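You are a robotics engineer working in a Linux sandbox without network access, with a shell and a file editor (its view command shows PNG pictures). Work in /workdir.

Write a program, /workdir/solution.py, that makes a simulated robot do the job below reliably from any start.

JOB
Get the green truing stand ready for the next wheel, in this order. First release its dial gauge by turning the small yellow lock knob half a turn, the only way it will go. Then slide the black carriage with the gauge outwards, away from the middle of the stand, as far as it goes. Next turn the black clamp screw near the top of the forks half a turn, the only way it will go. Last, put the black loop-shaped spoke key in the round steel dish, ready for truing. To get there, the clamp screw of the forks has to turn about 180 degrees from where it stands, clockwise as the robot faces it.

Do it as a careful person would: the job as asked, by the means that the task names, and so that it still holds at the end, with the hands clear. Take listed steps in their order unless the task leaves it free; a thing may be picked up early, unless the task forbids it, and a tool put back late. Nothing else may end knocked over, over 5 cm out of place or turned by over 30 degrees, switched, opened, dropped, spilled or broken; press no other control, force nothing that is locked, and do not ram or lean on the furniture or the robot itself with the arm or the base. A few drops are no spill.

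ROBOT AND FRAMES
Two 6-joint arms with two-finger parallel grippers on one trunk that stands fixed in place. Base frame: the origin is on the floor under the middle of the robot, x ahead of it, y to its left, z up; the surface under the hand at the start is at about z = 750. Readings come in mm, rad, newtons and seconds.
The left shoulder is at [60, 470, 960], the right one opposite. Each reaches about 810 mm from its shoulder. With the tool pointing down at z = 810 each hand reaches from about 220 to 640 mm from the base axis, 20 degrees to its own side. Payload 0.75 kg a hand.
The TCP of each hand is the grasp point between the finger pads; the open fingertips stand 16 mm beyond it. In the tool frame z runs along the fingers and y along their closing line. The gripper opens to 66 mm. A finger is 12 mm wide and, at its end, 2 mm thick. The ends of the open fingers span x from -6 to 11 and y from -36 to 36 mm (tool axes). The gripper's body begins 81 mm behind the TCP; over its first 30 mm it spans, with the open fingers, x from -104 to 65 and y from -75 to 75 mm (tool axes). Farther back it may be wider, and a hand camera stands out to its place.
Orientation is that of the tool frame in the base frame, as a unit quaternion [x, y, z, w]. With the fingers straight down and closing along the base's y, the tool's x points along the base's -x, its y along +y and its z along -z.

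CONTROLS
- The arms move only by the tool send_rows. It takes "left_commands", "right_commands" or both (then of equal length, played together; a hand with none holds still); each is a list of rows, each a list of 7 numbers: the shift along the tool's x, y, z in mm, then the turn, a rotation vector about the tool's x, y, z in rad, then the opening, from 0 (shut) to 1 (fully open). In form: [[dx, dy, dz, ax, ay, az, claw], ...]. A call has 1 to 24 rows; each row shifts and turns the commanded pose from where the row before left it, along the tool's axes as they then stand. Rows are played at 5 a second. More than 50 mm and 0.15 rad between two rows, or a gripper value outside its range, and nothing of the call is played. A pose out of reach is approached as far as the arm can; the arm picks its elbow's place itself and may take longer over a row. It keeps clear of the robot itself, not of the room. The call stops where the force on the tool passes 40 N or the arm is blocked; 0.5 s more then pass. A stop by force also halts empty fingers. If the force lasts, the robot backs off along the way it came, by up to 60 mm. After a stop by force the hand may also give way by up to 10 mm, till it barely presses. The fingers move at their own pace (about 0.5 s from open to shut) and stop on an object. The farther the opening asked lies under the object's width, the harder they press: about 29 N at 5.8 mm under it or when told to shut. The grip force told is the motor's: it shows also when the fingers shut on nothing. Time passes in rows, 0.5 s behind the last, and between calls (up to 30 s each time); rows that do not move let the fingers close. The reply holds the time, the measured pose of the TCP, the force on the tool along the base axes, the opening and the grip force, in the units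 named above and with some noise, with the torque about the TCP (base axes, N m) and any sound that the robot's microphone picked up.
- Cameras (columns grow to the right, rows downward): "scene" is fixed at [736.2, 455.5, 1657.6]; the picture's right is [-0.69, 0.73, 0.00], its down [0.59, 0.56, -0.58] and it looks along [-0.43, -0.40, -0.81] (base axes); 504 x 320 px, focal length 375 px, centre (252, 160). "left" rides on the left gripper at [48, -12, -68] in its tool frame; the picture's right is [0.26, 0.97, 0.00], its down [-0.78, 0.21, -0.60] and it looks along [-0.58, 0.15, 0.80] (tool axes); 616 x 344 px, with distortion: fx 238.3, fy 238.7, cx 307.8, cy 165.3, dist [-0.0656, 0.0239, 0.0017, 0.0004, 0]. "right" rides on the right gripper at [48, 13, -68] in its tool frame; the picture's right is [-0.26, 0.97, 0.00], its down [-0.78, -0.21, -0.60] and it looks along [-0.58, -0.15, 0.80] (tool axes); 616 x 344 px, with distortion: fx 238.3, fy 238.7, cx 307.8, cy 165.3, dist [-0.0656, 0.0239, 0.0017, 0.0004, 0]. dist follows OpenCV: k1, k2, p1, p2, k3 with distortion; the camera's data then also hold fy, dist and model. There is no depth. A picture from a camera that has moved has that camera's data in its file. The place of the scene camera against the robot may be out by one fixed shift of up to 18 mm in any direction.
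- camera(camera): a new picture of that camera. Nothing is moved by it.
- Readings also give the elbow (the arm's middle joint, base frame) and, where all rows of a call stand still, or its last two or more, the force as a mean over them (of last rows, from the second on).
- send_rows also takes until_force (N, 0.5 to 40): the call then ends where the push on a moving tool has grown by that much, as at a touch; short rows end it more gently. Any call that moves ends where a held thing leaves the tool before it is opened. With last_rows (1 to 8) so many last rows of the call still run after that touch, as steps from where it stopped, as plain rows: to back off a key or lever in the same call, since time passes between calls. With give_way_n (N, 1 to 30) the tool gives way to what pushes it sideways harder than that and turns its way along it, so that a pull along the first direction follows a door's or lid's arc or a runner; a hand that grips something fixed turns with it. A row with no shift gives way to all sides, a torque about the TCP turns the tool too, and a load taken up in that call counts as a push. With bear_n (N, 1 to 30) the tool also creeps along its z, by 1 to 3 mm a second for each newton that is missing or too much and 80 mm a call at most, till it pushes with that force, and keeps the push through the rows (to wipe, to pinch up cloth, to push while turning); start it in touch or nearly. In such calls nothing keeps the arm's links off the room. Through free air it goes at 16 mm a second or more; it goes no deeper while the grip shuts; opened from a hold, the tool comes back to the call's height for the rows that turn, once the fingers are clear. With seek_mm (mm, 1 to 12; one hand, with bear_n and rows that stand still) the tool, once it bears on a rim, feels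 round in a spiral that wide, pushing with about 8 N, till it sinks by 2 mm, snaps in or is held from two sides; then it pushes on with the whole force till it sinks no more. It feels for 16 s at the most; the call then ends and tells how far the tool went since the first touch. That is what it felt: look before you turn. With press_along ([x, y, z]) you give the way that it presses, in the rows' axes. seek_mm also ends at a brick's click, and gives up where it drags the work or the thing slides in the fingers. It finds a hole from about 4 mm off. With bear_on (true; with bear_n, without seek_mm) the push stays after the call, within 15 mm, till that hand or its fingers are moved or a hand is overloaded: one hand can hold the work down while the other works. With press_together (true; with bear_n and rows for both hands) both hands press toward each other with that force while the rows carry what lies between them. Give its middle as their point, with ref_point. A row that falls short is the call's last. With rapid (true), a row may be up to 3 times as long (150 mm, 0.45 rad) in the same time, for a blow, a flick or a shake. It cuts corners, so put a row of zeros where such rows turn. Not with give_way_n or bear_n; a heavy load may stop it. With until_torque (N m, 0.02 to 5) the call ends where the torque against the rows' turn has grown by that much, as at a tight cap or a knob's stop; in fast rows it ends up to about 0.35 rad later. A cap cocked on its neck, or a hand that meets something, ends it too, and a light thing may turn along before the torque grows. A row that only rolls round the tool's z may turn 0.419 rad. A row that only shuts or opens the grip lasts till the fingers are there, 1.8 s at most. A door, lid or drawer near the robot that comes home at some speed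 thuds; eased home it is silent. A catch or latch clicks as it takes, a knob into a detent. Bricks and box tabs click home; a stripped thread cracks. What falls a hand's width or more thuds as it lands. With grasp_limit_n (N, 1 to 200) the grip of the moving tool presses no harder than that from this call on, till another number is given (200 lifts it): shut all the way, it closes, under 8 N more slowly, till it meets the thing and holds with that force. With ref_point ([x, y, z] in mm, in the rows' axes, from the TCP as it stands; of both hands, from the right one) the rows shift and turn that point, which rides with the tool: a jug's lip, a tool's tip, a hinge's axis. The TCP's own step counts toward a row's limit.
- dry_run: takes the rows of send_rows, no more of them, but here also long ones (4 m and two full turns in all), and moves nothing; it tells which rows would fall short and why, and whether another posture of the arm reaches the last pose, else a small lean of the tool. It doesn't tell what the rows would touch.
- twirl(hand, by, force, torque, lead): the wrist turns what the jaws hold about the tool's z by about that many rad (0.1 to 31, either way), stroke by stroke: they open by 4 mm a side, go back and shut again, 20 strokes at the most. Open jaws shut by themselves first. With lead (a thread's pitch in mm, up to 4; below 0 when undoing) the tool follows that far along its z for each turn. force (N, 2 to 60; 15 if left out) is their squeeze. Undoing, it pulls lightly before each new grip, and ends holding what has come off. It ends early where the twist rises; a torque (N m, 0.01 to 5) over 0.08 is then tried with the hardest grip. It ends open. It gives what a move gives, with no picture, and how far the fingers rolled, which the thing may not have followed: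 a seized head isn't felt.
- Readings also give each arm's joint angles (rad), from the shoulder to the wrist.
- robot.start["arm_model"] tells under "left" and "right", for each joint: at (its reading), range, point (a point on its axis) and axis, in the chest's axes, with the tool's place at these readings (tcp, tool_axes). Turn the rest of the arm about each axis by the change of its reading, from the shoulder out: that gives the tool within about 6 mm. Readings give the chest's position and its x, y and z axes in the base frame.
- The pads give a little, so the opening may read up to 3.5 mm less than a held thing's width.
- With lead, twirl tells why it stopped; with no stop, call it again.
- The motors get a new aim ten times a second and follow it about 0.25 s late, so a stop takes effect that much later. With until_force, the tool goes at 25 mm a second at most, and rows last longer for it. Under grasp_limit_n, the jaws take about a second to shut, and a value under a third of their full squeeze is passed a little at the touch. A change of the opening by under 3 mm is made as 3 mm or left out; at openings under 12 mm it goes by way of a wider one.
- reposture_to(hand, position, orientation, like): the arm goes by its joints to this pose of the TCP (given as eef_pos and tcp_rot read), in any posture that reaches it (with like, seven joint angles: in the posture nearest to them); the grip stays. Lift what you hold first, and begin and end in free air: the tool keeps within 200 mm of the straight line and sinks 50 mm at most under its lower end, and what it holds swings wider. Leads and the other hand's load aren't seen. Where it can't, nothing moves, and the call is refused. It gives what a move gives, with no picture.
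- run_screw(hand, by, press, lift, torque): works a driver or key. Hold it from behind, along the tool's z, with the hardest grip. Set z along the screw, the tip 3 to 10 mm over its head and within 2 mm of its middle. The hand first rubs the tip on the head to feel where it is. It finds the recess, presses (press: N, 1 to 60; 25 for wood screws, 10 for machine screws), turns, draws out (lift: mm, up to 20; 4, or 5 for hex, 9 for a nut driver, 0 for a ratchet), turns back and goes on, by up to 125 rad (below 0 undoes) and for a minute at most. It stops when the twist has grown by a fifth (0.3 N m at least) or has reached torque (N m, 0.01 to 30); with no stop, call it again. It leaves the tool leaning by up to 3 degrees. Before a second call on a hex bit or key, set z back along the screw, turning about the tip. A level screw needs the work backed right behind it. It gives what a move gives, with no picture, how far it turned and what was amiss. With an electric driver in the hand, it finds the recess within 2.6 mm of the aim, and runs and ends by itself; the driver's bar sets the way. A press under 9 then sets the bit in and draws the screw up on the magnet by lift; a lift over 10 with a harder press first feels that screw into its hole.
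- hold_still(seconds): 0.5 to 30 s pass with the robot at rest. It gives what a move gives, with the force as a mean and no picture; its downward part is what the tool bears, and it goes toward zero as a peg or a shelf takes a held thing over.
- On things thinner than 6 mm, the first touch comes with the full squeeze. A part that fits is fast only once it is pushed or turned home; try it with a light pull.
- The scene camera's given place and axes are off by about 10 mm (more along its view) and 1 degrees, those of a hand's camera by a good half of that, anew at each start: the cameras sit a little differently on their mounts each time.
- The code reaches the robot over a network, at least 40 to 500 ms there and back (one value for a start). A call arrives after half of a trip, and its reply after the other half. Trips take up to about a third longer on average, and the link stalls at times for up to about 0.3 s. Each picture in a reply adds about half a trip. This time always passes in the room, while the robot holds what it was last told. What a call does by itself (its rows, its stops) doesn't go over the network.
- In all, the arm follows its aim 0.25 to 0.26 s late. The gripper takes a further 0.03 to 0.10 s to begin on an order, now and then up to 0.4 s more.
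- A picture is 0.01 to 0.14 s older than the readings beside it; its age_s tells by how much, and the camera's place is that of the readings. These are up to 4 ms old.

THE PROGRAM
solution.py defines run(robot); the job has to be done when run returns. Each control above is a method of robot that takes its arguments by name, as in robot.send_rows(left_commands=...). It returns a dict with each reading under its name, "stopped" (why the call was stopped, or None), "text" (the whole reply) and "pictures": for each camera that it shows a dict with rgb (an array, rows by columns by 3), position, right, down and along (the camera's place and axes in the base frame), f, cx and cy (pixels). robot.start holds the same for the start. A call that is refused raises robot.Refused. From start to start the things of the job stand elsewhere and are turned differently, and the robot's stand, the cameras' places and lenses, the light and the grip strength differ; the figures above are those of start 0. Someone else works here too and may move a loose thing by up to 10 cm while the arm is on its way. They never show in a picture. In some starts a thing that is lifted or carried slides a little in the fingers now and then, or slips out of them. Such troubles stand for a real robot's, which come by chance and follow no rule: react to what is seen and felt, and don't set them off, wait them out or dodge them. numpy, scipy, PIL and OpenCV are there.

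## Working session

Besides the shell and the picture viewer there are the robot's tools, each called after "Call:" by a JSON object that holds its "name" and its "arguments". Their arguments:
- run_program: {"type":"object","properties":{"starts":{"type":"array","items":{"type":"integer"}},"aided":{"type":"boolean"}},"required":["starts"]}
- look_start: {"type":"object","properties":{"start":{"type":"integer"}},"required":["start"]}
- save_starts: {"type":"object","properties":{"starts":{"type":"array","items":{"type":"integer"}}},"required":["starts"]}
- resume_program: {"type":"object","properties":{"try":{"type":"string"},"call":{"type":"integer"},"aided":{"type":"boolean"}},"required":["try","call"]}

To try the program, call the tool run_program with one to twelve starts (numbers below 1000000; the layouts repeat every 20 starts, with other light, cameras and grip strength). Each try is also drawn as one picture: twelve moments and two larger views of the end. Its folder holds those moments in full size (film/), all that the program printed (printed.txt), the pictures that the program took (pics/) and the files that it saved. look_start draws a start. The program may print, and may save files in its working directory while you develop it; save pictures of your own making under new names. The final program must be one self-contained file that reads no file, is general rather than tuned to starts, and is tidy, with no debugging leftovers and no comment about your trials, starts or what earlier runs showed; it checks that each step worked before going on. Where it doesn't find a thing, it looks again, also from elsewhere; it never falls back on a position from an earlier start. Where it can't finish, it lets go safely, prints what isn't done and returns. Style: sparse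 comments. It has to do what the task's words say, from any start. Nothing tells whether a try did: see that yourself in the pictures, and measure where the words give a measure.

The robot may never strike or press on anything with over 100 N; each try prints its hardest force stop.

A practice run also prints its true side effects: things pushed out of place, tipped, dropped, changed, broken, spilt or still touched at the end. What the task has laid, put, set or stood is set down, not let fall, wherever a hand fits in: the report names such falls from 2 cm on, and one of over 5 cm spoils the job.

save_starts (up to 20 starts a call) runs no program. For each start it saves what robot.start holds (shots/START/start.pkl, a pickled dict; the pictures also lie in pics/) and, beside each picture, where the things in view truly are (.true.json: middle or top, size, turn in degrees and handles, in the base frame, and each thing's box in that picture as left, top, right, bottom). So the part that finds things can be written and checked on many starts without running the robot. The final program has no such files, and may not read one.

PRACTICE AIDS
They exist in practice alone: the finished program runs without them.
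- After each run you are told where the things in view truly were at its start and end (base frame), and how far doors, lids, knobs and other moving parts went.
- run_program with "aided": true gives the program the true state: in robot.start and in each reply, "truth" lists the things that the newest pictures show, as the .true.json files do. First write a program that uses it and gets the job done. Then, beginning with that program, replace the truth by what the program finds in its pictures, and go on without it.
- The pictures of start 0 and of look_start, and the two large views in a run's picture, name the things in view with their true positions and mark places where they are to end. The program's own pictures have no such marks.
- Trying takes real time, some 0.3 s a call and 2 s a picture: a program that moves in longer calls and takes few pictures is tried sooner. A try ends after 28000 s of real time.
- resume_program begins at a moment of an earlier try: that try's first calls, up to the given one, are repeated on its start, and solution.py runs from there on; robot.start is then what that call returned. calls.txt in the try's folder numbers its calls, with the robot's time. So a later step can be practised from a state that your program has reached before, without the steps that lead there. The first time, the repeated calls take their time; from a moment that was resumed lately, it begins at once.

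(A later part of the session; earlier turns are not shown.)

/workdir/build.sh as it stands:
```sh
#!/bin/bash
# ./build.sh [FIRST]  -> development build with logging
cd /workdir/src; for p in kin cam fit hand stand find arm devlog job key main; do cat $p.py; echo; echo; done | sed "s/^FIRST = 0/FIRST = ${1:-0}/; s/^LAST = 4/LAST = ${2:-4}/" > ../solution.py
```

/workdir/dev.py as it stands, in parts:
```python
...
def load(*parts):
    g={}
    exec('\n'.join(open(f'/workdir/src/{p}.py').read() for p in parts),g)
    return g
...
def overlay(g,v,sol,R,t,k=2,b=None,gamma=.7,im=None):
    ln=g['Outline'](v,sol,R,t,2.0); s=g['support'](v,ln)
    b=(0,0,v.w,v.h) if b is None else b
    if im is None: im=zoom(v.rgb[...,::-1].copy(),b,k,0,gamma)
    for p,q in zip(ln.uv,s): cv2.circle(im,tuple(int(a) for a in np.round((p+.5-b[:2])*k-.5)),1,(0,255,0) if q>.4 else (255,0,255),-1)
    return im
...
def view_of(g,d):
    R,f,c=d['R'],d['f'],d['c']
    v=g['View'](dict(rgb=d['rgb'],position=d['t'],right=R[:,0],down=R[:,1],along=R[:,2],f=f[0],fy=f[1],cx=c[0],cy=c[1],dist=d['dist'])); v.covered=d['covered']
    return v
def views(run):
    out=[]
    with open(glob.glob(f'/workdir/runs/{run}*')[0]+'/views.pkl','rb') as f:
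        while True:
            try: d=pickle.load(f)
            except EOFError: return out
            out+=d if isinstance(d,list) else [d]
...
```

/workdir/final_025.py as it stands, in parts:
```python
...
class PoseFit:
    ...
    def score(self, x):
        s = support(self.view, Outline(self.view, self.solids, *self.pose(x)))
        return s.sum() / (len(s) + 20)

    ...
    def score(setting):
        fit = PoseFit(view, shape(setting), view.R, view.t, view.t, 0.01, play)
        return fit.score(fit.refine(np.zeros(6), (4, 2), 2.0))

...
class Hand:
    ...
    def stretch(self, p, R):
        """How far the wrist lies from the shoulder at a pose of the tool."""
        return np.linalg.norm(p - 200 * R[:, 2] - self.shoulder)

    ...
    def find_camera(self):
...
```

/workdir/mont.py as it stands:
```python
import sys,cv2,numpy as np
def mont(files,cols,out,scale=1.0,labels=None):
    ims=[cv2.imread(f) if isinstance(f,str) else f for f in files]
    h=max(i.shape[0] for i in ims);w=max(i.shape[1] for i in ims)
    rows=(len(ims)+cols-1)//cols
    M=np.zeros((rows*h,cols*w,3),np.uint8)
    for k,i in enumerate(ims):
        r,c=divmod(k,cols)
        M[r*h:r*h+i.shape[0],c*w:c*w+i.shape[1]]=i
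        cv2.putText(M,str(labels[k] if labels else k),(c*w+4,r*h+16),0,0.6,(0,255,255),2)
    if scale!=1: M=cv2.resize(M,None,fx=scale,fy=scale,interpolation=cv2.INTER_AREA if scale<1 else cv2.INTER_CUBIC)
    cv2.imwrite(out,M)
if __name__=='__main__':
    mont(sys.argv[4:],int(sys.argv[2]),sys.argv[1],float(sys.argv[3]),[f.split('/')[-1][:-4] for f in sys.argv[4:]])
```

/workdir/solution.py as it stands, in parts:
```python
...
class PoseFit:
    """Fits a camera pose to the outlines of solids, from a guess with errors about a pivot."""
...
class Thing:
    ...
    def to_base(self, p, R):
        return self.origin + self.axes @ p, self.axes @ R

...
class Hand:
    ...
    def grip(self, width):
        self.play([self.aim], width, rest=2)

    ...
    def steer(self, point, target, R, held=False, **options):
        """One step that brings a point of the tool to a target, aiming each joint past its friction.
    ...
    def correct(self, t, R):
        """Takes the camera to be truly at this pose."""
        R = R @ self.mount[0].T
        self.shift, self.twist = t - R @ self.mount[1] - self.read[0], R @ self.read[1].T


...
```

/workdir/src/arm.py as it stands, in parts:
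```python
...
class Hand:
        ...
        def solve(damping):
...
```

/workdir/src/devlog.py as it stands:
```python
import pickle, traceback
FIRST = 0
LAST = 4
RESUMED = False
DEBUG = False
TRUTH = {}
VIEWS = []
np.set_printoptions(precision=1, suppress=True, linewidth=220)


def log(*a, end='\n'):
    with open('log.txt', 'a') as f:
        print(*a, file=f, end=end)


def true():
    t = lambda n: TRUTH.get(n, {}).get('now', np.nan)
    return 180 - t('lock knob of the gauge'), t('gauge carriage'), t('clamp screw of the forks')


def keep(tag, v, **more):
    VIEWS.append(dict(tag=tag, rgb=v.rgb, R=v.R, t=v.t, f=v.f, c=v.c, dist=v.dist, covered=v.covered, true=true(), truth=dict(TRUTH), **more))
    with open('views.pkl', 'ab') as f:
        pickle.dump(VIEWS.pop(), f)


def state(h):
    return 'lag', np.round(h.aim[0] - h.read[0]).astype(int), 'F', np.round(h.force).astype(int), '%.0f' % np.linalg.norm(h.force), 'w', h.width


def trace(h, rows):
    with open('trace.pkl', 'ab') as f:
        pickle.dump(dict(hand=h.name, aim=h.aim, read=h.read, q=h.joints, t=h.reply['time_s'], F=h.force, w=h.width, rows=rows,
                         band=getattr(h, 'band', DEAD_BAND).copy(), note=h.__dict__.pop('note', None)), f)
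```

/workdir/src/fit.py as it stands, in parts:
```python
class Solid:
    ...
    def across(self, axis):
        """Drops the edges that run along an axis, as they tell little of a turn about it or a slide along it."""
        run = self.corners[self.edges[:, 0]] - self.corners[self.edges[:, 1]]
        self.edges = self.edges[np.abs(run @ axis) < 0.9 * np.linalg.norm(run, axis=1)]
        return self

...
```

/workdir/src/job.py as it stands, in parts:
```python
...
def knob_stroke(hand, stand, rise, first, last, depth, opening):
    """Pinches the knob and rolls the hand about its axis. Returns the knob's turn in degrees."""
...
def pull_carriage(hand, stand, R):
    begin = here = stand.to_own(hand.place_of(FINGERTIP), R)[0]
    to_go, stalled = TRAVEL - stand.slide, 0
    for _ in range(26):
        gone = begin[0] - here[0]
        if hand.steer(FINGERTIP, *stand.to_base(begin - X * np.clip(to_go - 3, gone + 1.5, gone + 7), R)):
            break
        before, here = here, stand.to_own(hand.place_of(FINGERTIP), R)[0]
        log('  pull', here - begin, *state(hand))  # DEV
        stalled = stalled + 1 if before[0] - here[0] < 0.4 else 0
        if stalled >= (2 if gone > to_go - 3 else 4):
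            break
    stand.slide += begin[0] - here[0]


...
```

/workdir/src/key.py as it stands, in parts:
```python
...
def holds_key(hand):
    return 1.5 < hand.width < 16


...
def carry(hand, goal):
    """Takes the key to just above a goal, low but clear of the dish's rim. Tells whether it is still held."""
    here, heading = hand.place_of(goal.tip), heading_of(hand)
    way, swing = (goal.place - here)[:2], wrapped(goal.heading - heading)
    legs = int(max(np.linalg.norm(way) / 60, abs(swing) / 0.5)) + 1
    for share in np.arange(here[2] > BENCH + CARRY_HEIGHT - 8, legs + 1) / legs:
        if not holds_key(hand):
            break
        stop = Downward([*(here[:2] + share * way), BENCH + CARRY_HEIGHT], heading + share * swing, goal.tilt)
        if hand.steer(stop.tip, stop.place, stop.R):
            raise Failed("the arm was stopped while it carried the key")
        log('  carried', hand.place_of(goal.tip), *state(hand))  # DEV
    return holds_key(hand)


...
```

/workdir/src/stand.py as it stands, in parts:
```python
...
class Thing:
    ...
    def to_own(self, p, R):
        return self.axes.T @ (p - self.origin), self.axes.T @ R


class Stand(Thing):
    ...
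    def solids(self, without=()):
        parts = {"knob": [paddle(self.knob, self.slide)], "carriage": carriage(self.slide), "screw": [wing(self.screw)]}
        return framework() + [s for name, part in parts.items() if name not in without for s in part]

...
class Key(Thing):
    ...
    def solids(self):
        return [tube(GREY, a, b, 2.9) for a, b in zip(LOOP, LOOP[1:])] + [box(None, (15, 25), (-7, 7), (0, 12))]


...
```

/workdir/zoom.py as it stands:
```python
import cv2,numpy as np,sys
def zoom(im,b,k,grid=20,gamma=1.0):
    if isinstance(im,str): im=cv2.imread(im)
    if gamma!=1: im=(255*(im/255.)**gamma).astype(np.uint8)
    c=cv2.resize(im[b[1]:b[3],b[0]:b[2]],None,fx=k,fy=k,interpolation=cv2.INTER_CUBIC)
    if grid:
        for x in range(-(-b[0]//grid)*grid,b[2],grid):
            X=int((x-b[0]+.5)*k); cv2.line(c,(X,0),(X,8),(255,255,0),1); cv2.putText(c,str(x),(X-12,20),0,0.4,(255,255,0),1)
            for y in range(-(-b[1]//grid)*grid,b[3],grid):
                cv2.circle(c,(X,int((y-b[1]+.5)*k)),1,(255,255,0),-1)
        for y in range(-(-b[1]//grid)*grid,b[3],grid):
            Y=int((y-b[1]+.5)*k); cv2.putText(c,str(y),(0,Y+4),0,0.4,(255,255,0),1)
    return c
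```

```bash
cd /workdir && sed -n 122,165p runs/026_start1015/calls.txt | awk '{printf "%s:%s:%s ", $1,$2,substr($4,1,4)}'; echo; ls runs/026_start1015/pics | grep png | tr '\n' ' '; echo; sed -n 50,185p runs/026_start1018/calls.txt | awk '{printf "%s:%s%s ", $1,int($2),($4=="camera"?"C":"")}'; echo; cat dev.py | head -60
```

```text
122:176.7:send 123:176.8:came 124:178.9:send 125:180.4:send 126:181.6:send 127:184.2:send 128:188.1:send 129:188.9:repo 130:189.1:came 131:195.1:send 132:195.2:came 133:198.3:send 134:198.5:came 135:200.8:send 136:202.7:send 137:203.7:send 138:203.8:came 139:206.7:send 140:207.8:send 141:208.8:send 142:209.0:came 143:211.6:send 144:212.9:send 145:213.9:send 146:215.4:send 147:217.0:send 148:218.4:send 149:219.9:send 150:221.1:send 151:222.6:send 152:222.7:came 153:226.1:send 154:227.8:send 155:229.2:send 156:230.4:send 157:232.8:send 158:236.7:send 159:237.5:repo 160:242.6:send 161:242.8:came 162:245.9:send 163:246.1:came 164:248.0:send 165:249.6:send 
000_left.png 000_right.png 000_scene.png 006_left.png 008_left.png 013_left.png 017_left.png 033_left.png 040_left.png 043_left.png 060_left.png 067_left.png 071_left.png 078_left.png 082_left.png 086_left.png 088_left.png 099_left.png 106_left.png 111_left.png 125_left.png 132_left.png 133_left.png 138_left.png 149_left.png 157_scene.png 159_left.png 161_left.png 166_left.png 170_left.png 181_left.png 192_left.png 194_left.png 198_left.png 205_left.png 229_left.png 239_right.png 242_right.png 247_right.png 272_right.png 280_scene.png 283_left.png 284_left.png 285_scene.png 288_left.png 291_left.png 299_left.png 303_left.png 323_left.png 342_left.png 343_left.png 
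50:78 51:78C 52:80 53:80C 54:82 55:83 56:84 57:85 58:86 59:88 60:89 61:91 62:92 63:94 64:95 65:96 66:96C 67:100 68:102 69:103 70:104 71:104C 72:106 73:107 74:109 75:109C 76:111 77:112 78:113 79:115 80:116 81:118 82:120 83:121 84:123 85:123C 86:126 87:128 88:129 89:130 90:131C 91:133 92:134 93:135 94:137 95:137C 96:139 97:140 98:141 99:143 100:145 101:147 102:149 103:150 104:151 105:151C 106:155 107:157 108:158 109:159 110:159C 111:162 112:163 113:164 114:165 115:166 116:168 117:169 118:169C 119:171 120:172 121:173 122:174 123:176 124:178 125:179 126:181 127:182 128:184 129:184C 130:187 131:189 132:190 133:192 134:192C 135:194 136:195 137:196 138:198 139:199 140:200 141:201 142:201C 143:203 144:204 145:205 146:207 147:208 148:209 149:211 150:212 151:214 152:216 153:217 154:218 155:218C 156:222 157:226 158:226C 159:229 160:231 161:232 162:232C 163:234 164:234C 165:236 166:238 167:239 168:240 169:242 170:243 171:245 172:246 173:247 174:247C 175:251 176:252 177:253 178:254 179:257 180:260 181:261 182:266 183:266C 184:270 185:270C 
import sys,json,pickle,glob,os
import numpy as np,cv2
np.set_printoptions(precision=2,suppress=True,linewidth=160)
from mont import mont
from zoom import zoom
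def load(*parts):
    g={}
    exec('\n'.join(open(f'/workdir/src/{p}.py').read() for p in parts),g)
    return g
def pic(path):
    path=path[:-4] if path.endswith('.png') else path
    d=json.load(open(path+'.json')); d['rgb']=cv2.imread(path+'.png')[...,::-1].copy(); return d
def overlay(g,v,sol,R,t,k=2,b=None,gamma=.7,im=None):
    ln=g['Outline'](v,sol,R,t,2.0); s=g['support'](v,ln)
    b=(0,0,v.w,v.h) if b is None else b
    if im is None: im=zoom(v.rgb[...,::-1].copy(),b,k,0,gamma)
    for p,q in zip(ln.uv,s): cv2.circle(im,tuple(int(a) for a in np.round((p+.5-b[:2])*k-.5)),1,(0,255,0) if q>.4 else (255,0,255),-1)
    return im
def adjust(g,items,model,par,free,reaches=(4,3,2,2),prior=3.0,verbose=True):
    """items: dicts with v,R,t (current), R0,t0,st,ss (priors), args. Joint Gauss-Newton on poses and parameters."""
    rot,rotvec=g['rot'],g['rotvec']; p0=dict(par)
    for reach in reaches:
        m=len(free); blocks=[]
        for it in items:
            acc=[]
            for v,args in it.get('views') or [(it['v'],it.get('args',{}))]:
                sol=model(par,**args); ln=g['Outline'](v,sol,it['R'],it['t'])
                d,tr=g['find_edges'](v,ln,reach)
                Jp=np.zeros((len(d),m))
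                for k,n in enumerate(free):
                    q=dict(par); q[n]+=.05
                    Jp[:,k]=((v.project(ln.points(model(q,**args))[0],it['R'],it['t'])-ln.uv)*ln.n).sum(1)/.05
                Jx=np.stack([((v.project(ln.P,rot(e[:3]*1e-4)@it['R'],it['t']+e[3:]*1e-4)-ln.uv)*ln.n).sum(1)/1e-4 for e in np.eye(6)],1)
                acc.append((d,tr,Jp,Jx))
            d,tr,Jp,Jx=[np.concatenate(a) for a in zip(*acc)]
            x0=np.r_[rotvec(it['R']@it['R0'].T),it['t']-it['t0']]; W=1/np.r_[[np.radians(it['st'])]*3,[it['ss']]*3]**2
            blocks.append([d,tr,Jp,Jx,x0,W,np.zeros(6)])
        dp=np.zeros(m); pv=np.array([par[n]-p0[n] for n in free])
        for sc in np.array([2,1,.7,.5])*max(reach/2.5,1):
            A=np.eye(m)/prior**2; b=-pv/prior**2; keep=[]
            for d,tr,Jp,Jx,x0,W,dx in blocks:
                w=.3*tr/(1+((d-Jp@dp-Jx@dx)/sc)**2)**2
                Hxx=np.linalg.inv((Jx.T*w)@Jx+np.diag(W)); Hpx=(Jp.T*w)@Jx; bx=(Jx.T*w)@d-W*x0
                A+=(Jp.T*w)@Jp-Hpx@Hxx@Hpx.T; b+=(Jp.T*w)@d-Hpx@Hxx@bx; keep.append((Hxx,Hpx,bx))
            dp=np.linalg.solve(A,b)
            for B,(Hxx,Hpx,bx) in zip(blocks,keep): B[6]=Hxx@(bx-Hpx.T@dp)
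        for k,n in enumerate(free): par[n]+=dp[k]
        for it,B in zip(items,blocks): it['R']=rot(B[6][:3])@it['R']; it['t']=it['t']+B[6][3:]
    sd=np.sqrt(np.diag(np.linalg.inv(A)))
    if verbose: print(' '.join(f'{n}={par[n]:.2f}({s:.2f})' for n,s in zip(free,sd)))
    return par
def view_of(g,d):
    R,f,c=d['R'],d['f'],d['c']
    v=g['View'](dict(rgb=d['rgb'],position=d['t'],right=R[:,0],down=R[:,1],along=R[:,2],f=f[0],fy=f[1],cx=c[0],cy=c[1],dist=d['dist'])); v.covered=d['covered']
    return v
def views(run):
    out=[]
    with open(glob.glob(f'/workdir/runs/{run}*')[0]+'/views.pkl','rb') as f:
        while True:
            try: d=pickle.load(f)
```

```bash
cd /workdir && awk '/stroke 76/{c++} c>=1 && c<=4' runs/027_start1012/log.txt | awk '/stroke 51/{exit} {print}' | grep -v sight | cut -c1-110; python - <<'E'
import cv2,numpy as np
ims=[cv2.imread(f'/workdir/runs/026_start1015/pics/{n}_left.png') for n in ('138','149')]
cv2.imwrite('/workdir/v/a.png',np.hstack(ims))
E
```

```text
stroke 76 -58 -34
  in [ 0.4 -0.  -0.6] lag [ 0 -2  1] F [-7 12  4] 15 w 27.9
  shut lag [ 0 -2  1] F [-7 15  4] 17 w 24.2
  roll -53.5 lag [ 4 -5 19] F [-2  0 -6] 6 w 24.4
  roll -48.8 lag [ 4 -4 19] F [-3  0 -7] 7 w 24.4
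  roll -44.2 lag [ 4 -2  8] F [-8 12  1] 14 w 24.4
  roll -39.1 lag [ 4 -1  5] F [-10  14   4] 18 w 24.4
  roll -34.3 lag [ 4 -1  4] F [-10  15   2] 18 w 24.4
  knob 131.7 (0.45) true [132.2  -0.    0. ]
stroke 76 -58 -34
  in [0.8 0.4 0.8] lag [-2 -2  1] F [-3  8  3] 9 w 28.4
  shut lag [-1 -2  2] F [-1  1  1] 2 w 23.8
  roll -52.3 lag [ 5 -5 20] F [-3  0 -7] 7 w 24.0
  roll -46.4 lag [ 5 -4 19] F [-2 -1 -8] 8 w 24.0
  roll -40.4 lag [ 5 -1  8] F [-9 10  2] 13 w 24.0
  roll -34.3 lag [4 0 5] F [-7  8  1] 11 w 24.0
  knob 142.3 (0.48) true [143.  -0.   0.]
stroke 76 -58 -34
  in [-0.7 -0.8  0.8] lag [-1 -2  1] F [-5 14  5] 16 w 29.9
  shut lag [ 0 -2  2] F [-5 13  4] 15 w 24.4
  roll -52.1 lag [ 6 -5 19] F [-6  5 -5] 9 w 24.2
  roll -46.4 lag [ 6 -4 19] F [-4  1 -7] 8 w 24.2
  roll -40.4 lag [ 5 -1  8] F [-8 11  0] 13 w 24.2
  roll -34.2 lag [4 0 6] F [-7 12  0] 14 w 24.0
  knob 149.9 (0.48) true [150.3   0.    0. ]
stroke 76 -58 -34
  in [-0.1 -1.3  0.5] lag [-1 -3  3] F [-3 11  4] 12 w 27.9
  shut lag [ 0 -3  4] F [-4 11  0] 11 w 23.5
  roll -52.2 lag [ 6 -5 19] F [-4 -1 -7] 8 w 23.5
  roll -46.6 lag [ 6 -4 20] F [-4  2 -6] 8 w 23.8
  roll -40.6 lag [ 5 -1  8] F [-8 10  1] 12 w 23.8
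  roll -34.5 lag [4 0 5] F [-8 12  1] 14 w 23.8
  knob 172.2 (0.49) true [172.  -0.   0.]
```

View /workdir/v/a.png

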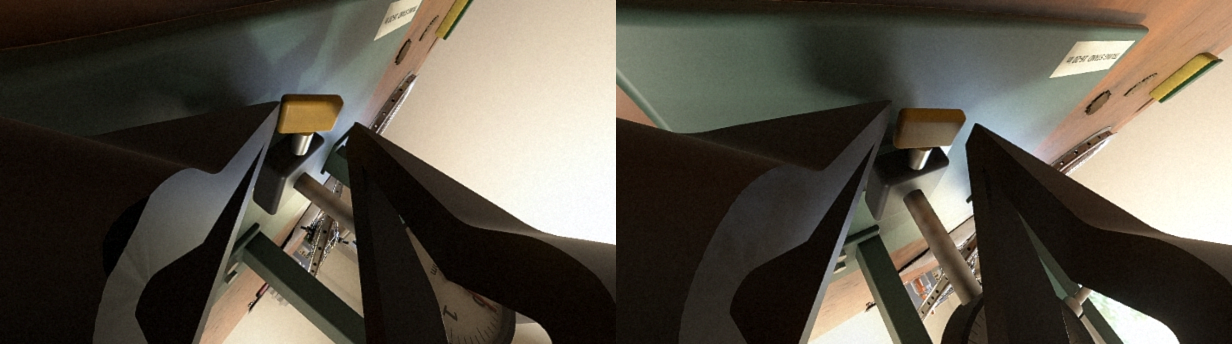

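```bash
cd /workdir && cat > t50.py <<'E'
import sys,glob,dev,numpy as np
from multiprocessing import Pool
g=dev.load('kin','cam','fit','hand','stand')
def one(a):
    path,origin=a
    v=g['View'](dev.pic(path)); st=g['Stand'](origin,0.0)
    t,R=st.to_own(v.t,v.R)
    piv=t+R[:,2]*85
    v.R,v.t,s=g['PoseFit'](v,st.solids(('knob',)),R,t,piv,3.5,12.).solve(200,8,3)
    turn,sc=g['best_setting'](v,lambda a:[g['paddle'](a,0).across(g['Y'])],np.radians(np.arange(0,180,6)))
    return '%s fit %.2f knob %.0f (%.2f) d%.0f'%(path[-12:-9],s,np.degrees(turn)%180,sc,np.linalg.norm(v.t-g['KNOB']))
run,x,y,n=sys.argv[1],float(sys.argv[2]),float(sys.argv[3]),int(sys.argv[4])
files=[f for f in sorted(glob.glob(f'runs/{run}/pics/*_left.png')) if 0<int(f[-12:-9])<=n]
with Pool(8) as p: print(' | '.join(p.map(one,[(f,(x,y)) for f in files])))
E
OMP_NUM_THREADS=1 python t50.py 026_start1018 550 -115 215; echo; OMP_NUM_THREADS=1 python t50.py 026_start1015 500 -65 185
```

```text
006 fit 0.56 knob 1 (0.30) d210 | 008 fit 0.56 knob 1 (0.35) d148 | 013 fit 0.47 knob 179 (0.43) d111 | 016 fit 0.45 knob 180 (0.47) d100 | 031 fit 0.44 knob 38 (0.43) d91 | 036 fit 0.50 knob 37 (0.37) d112 | 038 fit 0.44 knob 39 (0.37) d97 | 057 fit 0.44 knob 114 (0.50) d90 | 061 fit 0.40 knob 109 (0.34) d156 | 064 fit 0.44 knob 111 (0.44) d111 | 067 fit 0.42 knob 112 (0.47) d99 | 083 fit 0.51 knob 127 (0.49) d91 | 089 fit 0.41 knob 133 (0.48) d112 | 094 fit 0.42 knob 130 (0.50) d99 | 106 fit 0.52 knob 143 (0.46) d91 | 112 fit 0.40 knob 148 (0.41) d112 | 118 fit 0.44 knob 125 (0.49) d99 | 130 fit 0.50 knob 143 (0.47) d90 | 135 fit 0.43 knob 148 (0.43) d112 | 144 fit 0.44 knob 135 (0.51) d99 | 157 fit 0.51 knob 153 (0.47) d90 | 163 fit 0.42 knob 156 (0.39) d113 | 171 fit 0.44 knob 140 (0.51) d99 | 186 fit 0.50 knob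 159 (0.46) d91 | 189 fit 0.56 knob 167 (0.31) d155 | 194 fit 0.49 knob 161 (0.39) d112 | 196 fit 0.43 knob 161 (0.45) d98 | 207 fit 0.44 knob 180 (0.50) d92

006 fit 0.63 knob 180 (0.32) d206 | 008 fit 0.59 knob 0 (0.37) d144 | 013 fit 0.52 knob 179 (0.45) d112 | 017 fit 0.37 knob 164 (0.23) d104 | 033 fit 0.55 knob 40 (0.49) d86 | 040 fit 0.51 knob 39 (0.43) d106 | 043 fit 0.51 knob 40 (0.40) d92 | 060 fit 0.51 knob 113 (0.49) d84 | 067 fit 0.53 knob 113 (0.42) d100 | 071 fit 0.41 knob 114 (0.50) d90 | 078 fit 0.44 knob 112 (0.54) d84 | 082 fit 0.54 knob 114 (0.37) d154 | 086 fit 0.38 knob 66 (0.12) d108 | 088 fit 0.34 knob 162 (0.09) d81 | 099 fit 0.40 knob 123 (0.32) d88 | 106 fit 0.33 knob 34 (0.19) d102 | 111 fit 0.30 knob 41 (0.16) d98 | 125 fit 0.53 knob 143 (0.48) d86 | 132 fit 0.34 knob 30 (0.21) d103 | 133 fit 0.34 knob 30 (0.20) d102 | 138 fit 0.34 knob 55 (0.10) d84 | 149 fit 0.53 knob 165 (0.48) d85 | 159 fit 0.63 knob 167 (0.31) d202 | 161 fit 0.61 knob 167 (0.40) d140 | 166 fit 0.55 knob 165 (0.45) d110 | 170 fit 0.41 knob 164 (0.55) d95 | 181 fit 0.35 knob 6 (0.23) d84
```

```bash
cd /workdir; cat > t51.py <<'E'
import dev,numpy as np,pickle
g=dev.load('kin','cam','fit','hand','stand','find','arm','devlog','job')
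S=pickle.load(open('shots/0/start.pkl','rb'))
class Rb: start=S
g['log']=lambda *a,**k:None
h=g['Hand'](Rb,'left'); h.find_camera()
st=g['Stand']((0,0),0.0); st.knob=np.radians(150)
sol=st.solids(('knob',))
def clear(rise,roll,depth,op):
    R=g['lean'](rise,roll); point=g['FINGERTIP']-g['lean'](rise).T@[0,.08*rise-.9,-depth]
    p=g['KNOB']-R@point
    H=g['hull'](op,h.mount); P=p+H@R.T
    c=np.array([(P@s.normals.T-s.offsets).max(1)-s.radius for s in sol])
    fin=np.arange(len(H))<78
    return c[0][fin].min(), c[1:][:,fin].min(), c[:,~fin].min(), P[~fin,2].min()
for rise in (51,58,62,66,70,76):
    print(rise,' '.join('%d:(%.1f %.1f %.0f z%.0f)'%(r,*clear(rise,r,6,31)) for r in (-58,-50,-44,-34,-26,-20,-14)))
for o in ((450,-65),(500,-165),(550,-115),(550,-15)):
    s=g['Stand'](o,0.0)
    print(o,[(a,int(h.stretch(*g['before_knob'](s,0,*a)))) for a in ((76,-34),(76,-20),(68,-44),(68,-20),(64,-20),(51,21))])
E
python t51.py; cat > t52.py <<'E'
import dev,numpy as np,sys,cv2
g=dev.load('kin','cam','fit','hand','stand')
V=[d for d in dev.views(sys.argv[1]) if d['tag']=='knob']
ims=[]
for d in V:
    v=dev.view_of(g,d); st=g['Stand']((0,0),0.); sol=st.solids(('knob',))
    shape=lambda a:[g['paddle'](a,0).across(g['Y'])]
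    f=g['PoseFit'](v,sol,v.R,v.t,g['KNOB'],3.5,12.); s0=f.score(np.zeros(6)); a0,k0=g['best_setting'](v,shape,np.radians(np.arange(0,180,6)))
    if k0<.3: ims.append(dev.overlay(g,v,sol+[g['paddle'](np.radians(d['true'][0]))],v.R,v.t,1))
    t0=v.t; v.R,v.t,s1=f.solve(200,8,3); a1,k1=g['best_setting'](v,shape,np.radians(np.arange(0,180,6)))
    print('true %.0f narrow %.2f %.0f (%.2f) wide %.2f %.0f (%.2f)'%(d['true'][0],s0,np.degrees(a0),k0,s1,np.degrees(a1),k1),v.t-t0)
if ims: cv2.imwrite('v/a.png',np.hstack(ims[:2]))
E
python t52.py 027_start1015; grep -B3 -A1 "knob 93.7" runs/027_start1015/log.txt; grep sight runs/027_start1015/log.txt | head -28 | awk '{printf "%s ", $2}'
```

```text
51 -58:(-0.1 13.4 25 z-4) -50:(1.5 13.5 28 z8) -44:(2.2 13.6 28 z17) -34:(3.9 13.3 30 z32) -26:(5.6 13.6 27 z35) -20:(7.0 13.6 22 z38) -14:(8.6 13.4 22 z41)
58 -58:(0.7 13.4 25 z1) -50:(1.5 13.5 27 z14) -44:(2.2 13.6 28 z24) -34:(3.9 13.4 24 z38) -26:(5.6 13.5 20 z43) -20:(7.0 13.6 16 z46) -14:(8.6 13.3 16 z49)
62 -58:(0.7 13.5 23 z3) -50:(1.5 13.4 29 z17) -44:(2.2 13.6 30 z27) -34:(3.9 13.6 23 z42) -26:(5.6 13.5 16 z47) -20:(7.0 13.5 13 z50) -14:(8.6 13.4 10 z53)
66 -58:(0.7 13.6 26 z5) -50:(1.5 13.4 28 z20) -44:(2.2 13.6 29 z31) -34:(3.9 13.7 18 z46) -26:(5.6 13.5 13 z51) -20:(7.0 13.5 8 z54) -14:(8.6 13.6 8 z57)
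70 -58:(0.7 13.8 25 z8) -50:(1.5 13.6 30 z22) -44:(2.2 13.6 28 z34) -34:(3.9 13.8 17 z49) -26:(5.6 13.5 10 z54) -20:(7.0 13.5 5 z58) -14:(8.6 13.7 2 z61)
76 -58:(0.7 14.0 26 z10) -50:(1.5 13.9 19 z26) -44:(2.2 13.7 19 z37) -34:(3.9 14.0 12 z54) -26:(5.6 13.8 4 z59) -20:(7.0 13.8 -1 z63) -14:(8.6 14.0 -2 z67)
(450, -65) [((76, -34), 421), ((76, -20), 443), ((68, -44), 390), ((68, -20), 424), ((64, -20), 415), ((51, 21), 474)]
(500, -165) [((76, -34), 532), ((76, -20), 554), ((68, -44), 501), ((68, -20), 534), ((64, -20), 525), ((51, 21), 576)]
(550, -115) [((76, -34), 518), ((76, -20), 544), ((68, -44), 486), ((68, -20), 526), ((64, -20), 518), ((51, 21), 584)]
(550, -15) [((76, -34), 442), ((76, -20), 473), ((68, -44), 411), ((68, -20), 458), ((64, -20), 452), ((51, 21), 532)]
true 0 narrow 0.73 -1 (0.38) wide 0.73 -0 (0.37) [ 0.05 -0.04 -0.01]
true 39 narrow 0.49 38 (0.25) wide 0.71 39 (0.51) [-0.61 -8.27 -1.8 ]
true 111 narrow 0.53 94 (0.22) wide 0.72 112 (0.50) [-0.86 -8.23 -1.37]
true 111 narrow 0.70 112 (0.48) wide 0.70 112 (0.48) [ 0.01  0.01 -0.02]
true 122 narrow 0.73 122 (0.49) wide 0.73 122 (0.49) [-0.   -0.03 -0.1 ]
true 144 narrow 0.48 141 (0.47) wide 0.74 143 (0.47) [-0.53  0.77 -0.11]
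true 166 narrow 0.76 166 (0.48) wide 0.76 166 (0.48) [-0.    0.   -0.02]
true 180 narrow 0.70 -0 (0.57) wide 0.70 -0 (0.57) [-0.02 -0.07 -0.04]
  roll 15.2 lag [ 0  0 -2] F [-16  10   3] 20 w 5.9
  roll 21.3 lag [-1  0 -2] F [-16  11   3] 19 w 5.9
    sight 0.53  [17.2  2.9  8.7] [-3.9  0.3  6.5]
  knob 93.7 (0.22) true [110.9   0.    0. ]
stroke 58 16 21
0.74 0.73 0.74 0.69 0.49 0.73 0.73 0.53 0.70 0.65 0.70 0.78 0.75 0.74 0.73 0.74 0.73 0.48 0.49 0.74 0.42 0.78 0.77 0.74 0.70 0.77 0.73 0.77 
```

```bash
cd /workdir && cat > t53.py <<'E'
import glob,re,sys,numpy as np,collections
H=collections.defaultdict(list)
for pat in sys.argv[1:]:
  for f in sorted(glob.glob(f'runs/{pat}*/log.txt')):
    step=''; row=collections.defaultdict(list)
    for l in open(f):
        if l.startswith('=='): step=l.split()[1]
        for m in re.finditer(r'sight (\d\.\d+) (W?)',l):
            H[step+m[2]].append(float(m[1])); row[step].append(float(m[1]))
    print(f[5:-8],' '.join('%s med %.2f low %s'%(k[:4],np.median(v),[x for x in v if x<np.median(v)-.12]) for k,v in row.items()))
for k,v in H.items(): print(k,len(v),np.histogram(v,np.arange(.3,1.01,.05))[0])
E
python t53.py 020 023 027
```

```text
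020_start43 rele med 0.73 low [0.58] slid med 0.73 low [0.58] turn med 0.65 low []
020_start48 rele med 0.73 low [] slid med 0.74 low [0.56] turn med 0.67 low []
020_start51 rele med 0.70 low [] slid med 0.70 low [0.56] turn med 0.65 low []
020_start54 rele med 0.74 low [] slid med 0.75 low [0.57] turn med 0.69 low []
020_start62 rele med 0.75 low [] slid med 0.74 low [0.59]
020_start65 rele med 0.67 low [0.53, 0.53, 0.52, 0.53, 0.53] slid med 0.73 low [0.55] turn med 0.67 low []
023_start46 rele med 0.73 low [0.56] slid med 0.76 low [0.59] turn med 0.70 low []
023_start48 rele med 0.73 low [] slid med 0.73 low [0.58] turn med 0.71 low []
023_start50 rele med 0.66 low [] slid med 0.72 low [0.58] turn med 0.72 low []
023_start53 rele med 0.71 low [0.58] slid med 0.74 low [0.55] turn med 0.68 low []
023_start56 rele med 0.74 low [0.56] slid med 0.72 low [0.56] turn med 0.68 low []
023_start62 rele med 0.74 low [] slid med 0.74 low [0.61] turn med 0.69 low []
027_start1012 rele med 0.71 low [] slid med 0.69 low [0.56] turn med 0.72 low []
027_start1013 rele med 0.74 low [0.54, 0.56] slid med 0.75 low [0.55] turn med 0.66 low []
027_start1015 rele med 0.73 low [0.49, 0.53, 0.48, 0.49, 0.42] slid med 0.75 low [0.56] turn med 0.65 low []
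027_start1018 rele med 0.69 low [] slid med 0.71 low [0.56] turn med 0.69 low []
releaseW 49 [ 0  0  0  0  0  0  0  5 17 27  0  0  0  0]
release 313 [  0   0   1   3   7  11  25  45 157  64   0   0   0   0]
slideW 16 [0 0 0 0 0 0 0 2 9 5 0 0 0 0]
slide 64 [ 0  0  0  0  0 15  2  3 22 22  0  0  0  0]
turnW 15 [0 0 0 0 0 0 1 7 7 0 0 0 0 0]
turn 45 [ 0  0  0  0  1  3 10 18 12  1  0  0  0  0]
```

```bash
cd /workdir && cat > t54.py <<'E'
import dev,numpy as np,sys,glob
from multiprocessing import Pool
g=dev.load('kin','cam','fit','hand','stand')
def one(a):
    run,i,d=a
    v=dev.view_of(g,d); st=g['Stand']((0,0),0.)
    st.knob,st.slide,st.screw=np.radians(d['true'][0]),d['true'][1],np.radians(d['true'][2])
    if not np.isfinite([st.knob,st.slide,st.screw]).all(): return ''
    sol=st.solids({'knob':('knob',),'slide':('knob','carriage'),'screw':('screw',)}[d['tag']])
    f=g['PoseFit'](v,sol,v.R,v.t,v.t+85*v.R[:,2],3.5,12.); s0=f.score(np.zeros(6))
    if s0>=.64: return ''
    R,t,s1=f.solve(200,8,3)
    return '%s %s %.2f>%.2f d%.1f'%(run[:3]+run[9:],d['tag'],s0,s1,np.linalg.norm(t-v.t))
items=[(r[5:],i,d) for p in ('020','023','027') for r in sorted(glob.glob(f'runs/{p}*')) for i,d in enumerate(dev.views(r[5:])) if d['tag'] in('knob','slide','screw')]
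with Pool(8) as p: print(' | '.join(x for x in p.map(one,items) if x))
E
OMP_NUM_THREADS=1 python t54.py; sed -n 1,25p src/job.py; grep -n "sideways" src/job.py
```

```text
02043 knob 0.58>0.68 d4.0 | 02043 knob 0.61>0.73 d0.9 | 02043 knob 0.56>0.69 d1.2 | 02043 slide 0.58>0.58 d0.1 | 02043 screw 0.60>0.60 d0.7 | 02048 slide 0.56>0.56 d0.1 | 02048 screw 0.61>0.63 d0.8 | 02051 knob 0.63>0.65 d0.7 | 02051 knob 0.61>0.62 d0.2 | 02051 knob 0.59>0.72 d1.5 | 02051 knob 0.60>0.60 d0.1 | 02051 slide 0.56>0.57 d0.1 | 02051 screw 0.63>0.64 d1.1 | 02054 slide 0.57>0.57 d0.0 | 02062 slide 0.59>0.59 d0.1 | 02065 knob 0.53>0.68 d5.5 | 02065 knob 0.44>0.67 d7.2 | 02065 knob 0.39>0.73 d4.9 | 02065 knob 0.43>0.74 d3.7 | 02065 knob 0.40>0.73 d5.0 | 02065 knob 0.38>0.66 d9.8 | 02065 slide 0.55>0.55 d0.2 | 02346 knob 0.56>0.71 d4.7 | 02346 slide 0.59>0.59 d0.1 | 02348 slide 0.58>0.58 d0.0 | 02348 screw 0.59>0.60 d1.3 | 02350 knob 0.63>0.63 d0.2 | 02350 knob 0.61>0.61 d0.1 | 02350 slide 0.61>0.61 d0.1 | 02350 slide 0.58>0.58 d0.1 | 02353 knob 0.64>0.65 d0.5 | 02353 knob 0.58>0.65 d2.9 | 02353 slide 0.55>0.55 d0.1 | 02353 screw 0.60>0.61 d1.9 | 02356 knob 0.56>0.70 d6.2 | 02356 slide 0.56>0.56 d0.0 | 02356 screw 0.56>0.63 d4.0 | 02362 slide 0.61>0.61 d0.1 | 02362 screw 0.61>0.60 d0.7 | 0271012 knob 0.62>0.62 d0.1 | 0271012 knob 0.63>0.62 d0.1 | 0271012 slide 0.56>0.56 d0.0 | 0271012 screw 0.64>0.64 d1.3 | 0271013 knob 0.54>0.67 d4.2 | 0271013 knob 0.55>0.65 d4.2 | 0271013 slide 0.55>0.55 d0.0 | 0271013 screw 0.57>0.58 d1.4 | 0271015 knob 0.49>0.70 d8.5 | 0271015 knob 0.53>0.72 d8.4 | 0271015 knob 0.48>0.73 d0.9 | 0271015 slide 0.56>0.57 d0.2 | 0271015 screw 0.53>0.55 d2.0 | 0271018 knob 0.63>0.64 d0.4 | 0271018 knob 0.64>0.64 d0.2 | 0271018 knob 0.62>0.63 d0.1 | 0271018 slide 0.56>0.56 d0.0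 | 0271018 screw 0.62>0.63 d1.1
FINGERTIP = np.array([7.8, 0.0, TIP_Z])


def sight(hand, stand, without=(), wide=False):
    """Corrects the tool's pose by the stand in a new picture, which is returned in the stand's frame."""
    for attempt in range(4):
        if attempt >= 2:
            hand.back_out(20)
        view = hand.look()
        t, R = stand.to_own(view.t, view.R)
        guess = view, stand.solids(without), R, t, stand.to_own(*hand.pose)[0]
        fit = PoseFit(*guess, 3.5, 12.0).solve(200, 8, 3) if wide else PoseFit(*guess, 1.0, 3.0).solve(60, 4)
        view.R, view.t, score = fit
        log('    sight %.2f' % score, 'W' * wide, end=' ')  # DEV
        if score > (0.5 if wide else 0.42):
            hand.correct(*stand.to_base(view.t, view.R))
            log(hand.shift, np.degrees(rotvec(hand.twist)))  # DEV
            return view
        keep('lost', view)  # DEV
        wide = True
    raise Failed("the stand was lost from view")


def read_turn(hand, stand, part, shape, expected):
    """The turn of a flat grip in degrees; it looks the same every half turn, so the nearest value counts."""
109:    sideways = upright = False
112:        if sideways != ((98 if upright else 106) < turn < 154):
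113:            sideways = not sideways
114:            path = arc if sideways else arc[::-1]
117:        upright = not sideways and 25 <= turn < 154
118:        if sideways:
```

```bash
cd /workdir && for s in 1015 1013; do grep -E "pull" runs/027_start$s/log.txt | tail -5 | cut -c1-100; echo; done; grep -E "roll|shut|screw" runs/027_start1013/log.txt | tail -5 | cut -c1-100; sed -n 98,131p src/job.py
```

```text
  pull [-36.3  -0.2   0.5] lag [-7  0  0] F [10 -7  6] 14 w 33.7
  pull [-37.8  -0.2   0.6] lag [-7  1 -1] F [ 14 -10   5] 18 w 33.7
  pull [-39.3  -0.1   0.6] lag [-7  1 -2] F [10 -6  7] 13 w 33.7
  pull [-39.5  -0.1   0.6] lag [-9  0 -2] F [ 7 -5  4] 10 w 33.7
  pull [-39.8  -0.    0.6] lag [-10   0  -2] F [10 -6  6] 13 w 33.7

  pull [-38.2   0.3  -0.4] lag [-2 -3  6] F [-6  3  2] 7 w 33.8
  pull [-39.5   0.3  -0.3] lag [-2 -3  7] F [-9  7  2] 12 w 33.8
  pull [-40.    0.3  -0.3] lag [-3 -4  7] F [-5  4  3] 7 w 34.0
  pull [-40.2   0.5  -0.4] lag [-4 -4  7] F [-6  4  2] 7 w 34.0
  pull [-40.    0.3  -0.8] lag [-2 -6 17] F [ 19 -11  -3] 22 w 34.0

  roll 152.2 lag [-1  1 -2] F [-3  1  7] 8 w 7.5
  roll 165.3 lag [ 0  0 13] F [ 5 12 -5] 14 w 7.5
  roll 178.1 lag [0 0 4] F [2 7 3] 8 w 7.5
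  screw 175.8 (0.57) true [180.   40.  174.5]
  shut lag [0 0 0] F [ 6 -5  8] 11 w 4.8

def release_knob(hand, stand):
    """Turns the knob anticlockwise to its stop in short strokes; it lies too low for the hand to roll far.

    Strokes from above take it past upright, strokes from the robot's side lay it over, and a last one
    from above brings it home."""
    top = 21
    rise = next((r for r in (58, 54) if hand.stretch(*before_knob(stand, 0, r, top)) < EASY_STRETCH), 51)
    approach_knob(hand, stand, rise)
    turn = read_knob(hand, stand, min(np.degrees(stand.knob), 130))
    arc = [(rise, 5), (76, -10), (76, -35), (76, -55)]
    sideways = upright = False
    for _ in range(18):
        before = turn
        if sideways != ((98 if upright else 106) < turn < 154):
            sideways = not sideways
            path = arc if sideways else arc[::-1]
            hand.move(*[before_knob(stand, 75, *angles) for angles in path], rest=2)
            sight(hand, stand, wide=True)
        upright = not sideways and 25 <= turn < 154
        if sideways:
            first = np.clip(turn - 172, -63, -58)
            turn = knob_stroke(hand, stand, 76, first, first + 13 if turn < 113 else -34, 5.5, 29)
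        elif upright:
            turn = knob_stroke(hand, stand, rise, np.clip(turn - 65, -20, top - 5), top, 12, 29)
        elif turn < 25:
            turn = knob_stroke(hand, stand, rise, -20, top, 8, 32)
        else:
            turn = knob_stroke(hand, stand, rise, np.clip(turn - 180, -20, -6), max(160 - turn, 0) + 4, 7, 32)
        if turn > 177 or min(before, turn) > 171:
            return
    raise Failed("the lock knob would not turn to its stop")
```

```bash
cd /workdir && python - <<'E'
import re
p='src/job.py'; s=open(p).read()
old=s[s.index("        fit = PoseFit(*guess, 3.5, 12.0).solve(200, 8, 3) if wide"):s.index("            hand.correct(*stand.to_base(view.t, view.R))")]
new='''        near = PoseFit(*guess, 1.0, 3.0).solve(60, 4)
        far = PoseFit(*guess, 3.5, 12.0).solve(200, 8, 3) if wide or near[2] < 0.66 else near
        wide = wide or far[2] > near[2] + 0.03
        view.R, view.t, score = far if wide else near
        log('    sight %.2f' % score, 'W' * wide, '(%.2f)' % near[2], end=' ')  # DEV
        if score > (0.5 if wide else 0.42):
'''
s=s.replace(old,new)
s=s.replace('''        if sideways:
            first = np.clip(turn - 172, -63, -58)
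            turn = knob_stroke(hand, stand, 76, first, first + 13 if turn < 113 else -34, 5.5, 29)
''','''        if sideways and turn < 131:
            first = np.clip(turn - 172, -63, -58)
            turn = knob_stroke(hand, stand, 76, first, first + 13 if turn < 113 else -34, 5.5, 29)
        elif sideways:
            turn = knob_stroke(hand, stand, 65, min(turn - 181, -36), -21, 6, 31)
''')
s=s.replace("(98 if upright else 106) < turn < 154","(98 if upright else 106) < turn < 152").replace("25 <= turn < 154","25 <= turn < 152")
s=s.replace("stalled >= (2 if gone > to_go - 3 else 4)","stalled >= (3 if gone > to_go - 3 else 4)")
open(p,'w').write(s)
p='src/key.py'; s=open(p).read()
s=s.replace('''        if hand.steer(stop.tip, stop.place, stop.R):
''','''        if SLIP and share >= SLIP[0]: log('  SLIP', SLIP.pop(0)); hand.grip(20); hand.grip(0); continue  # DEV
        if hand.steer(stop.tip, stop.place, stop.R) and holds_key(hand):
''')
open(p,'w').write(s)
p='src/devlog.py'; s=open(p).read()
s=s.replace("RESUMED = False","SLIP = []\nRESUMED = False")
open(p,'w').write(s)
E
./build.sh 0 2; grep -n "SLIP" solution.py | cut -c1-120
```

```text
877:SLIP = []
1339:        if SLIP and share >= SLIP[0]: log('  SLIP', SLIP.pop(0)); hand.grip(20); hand.grip(0); continue  # DEV
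```

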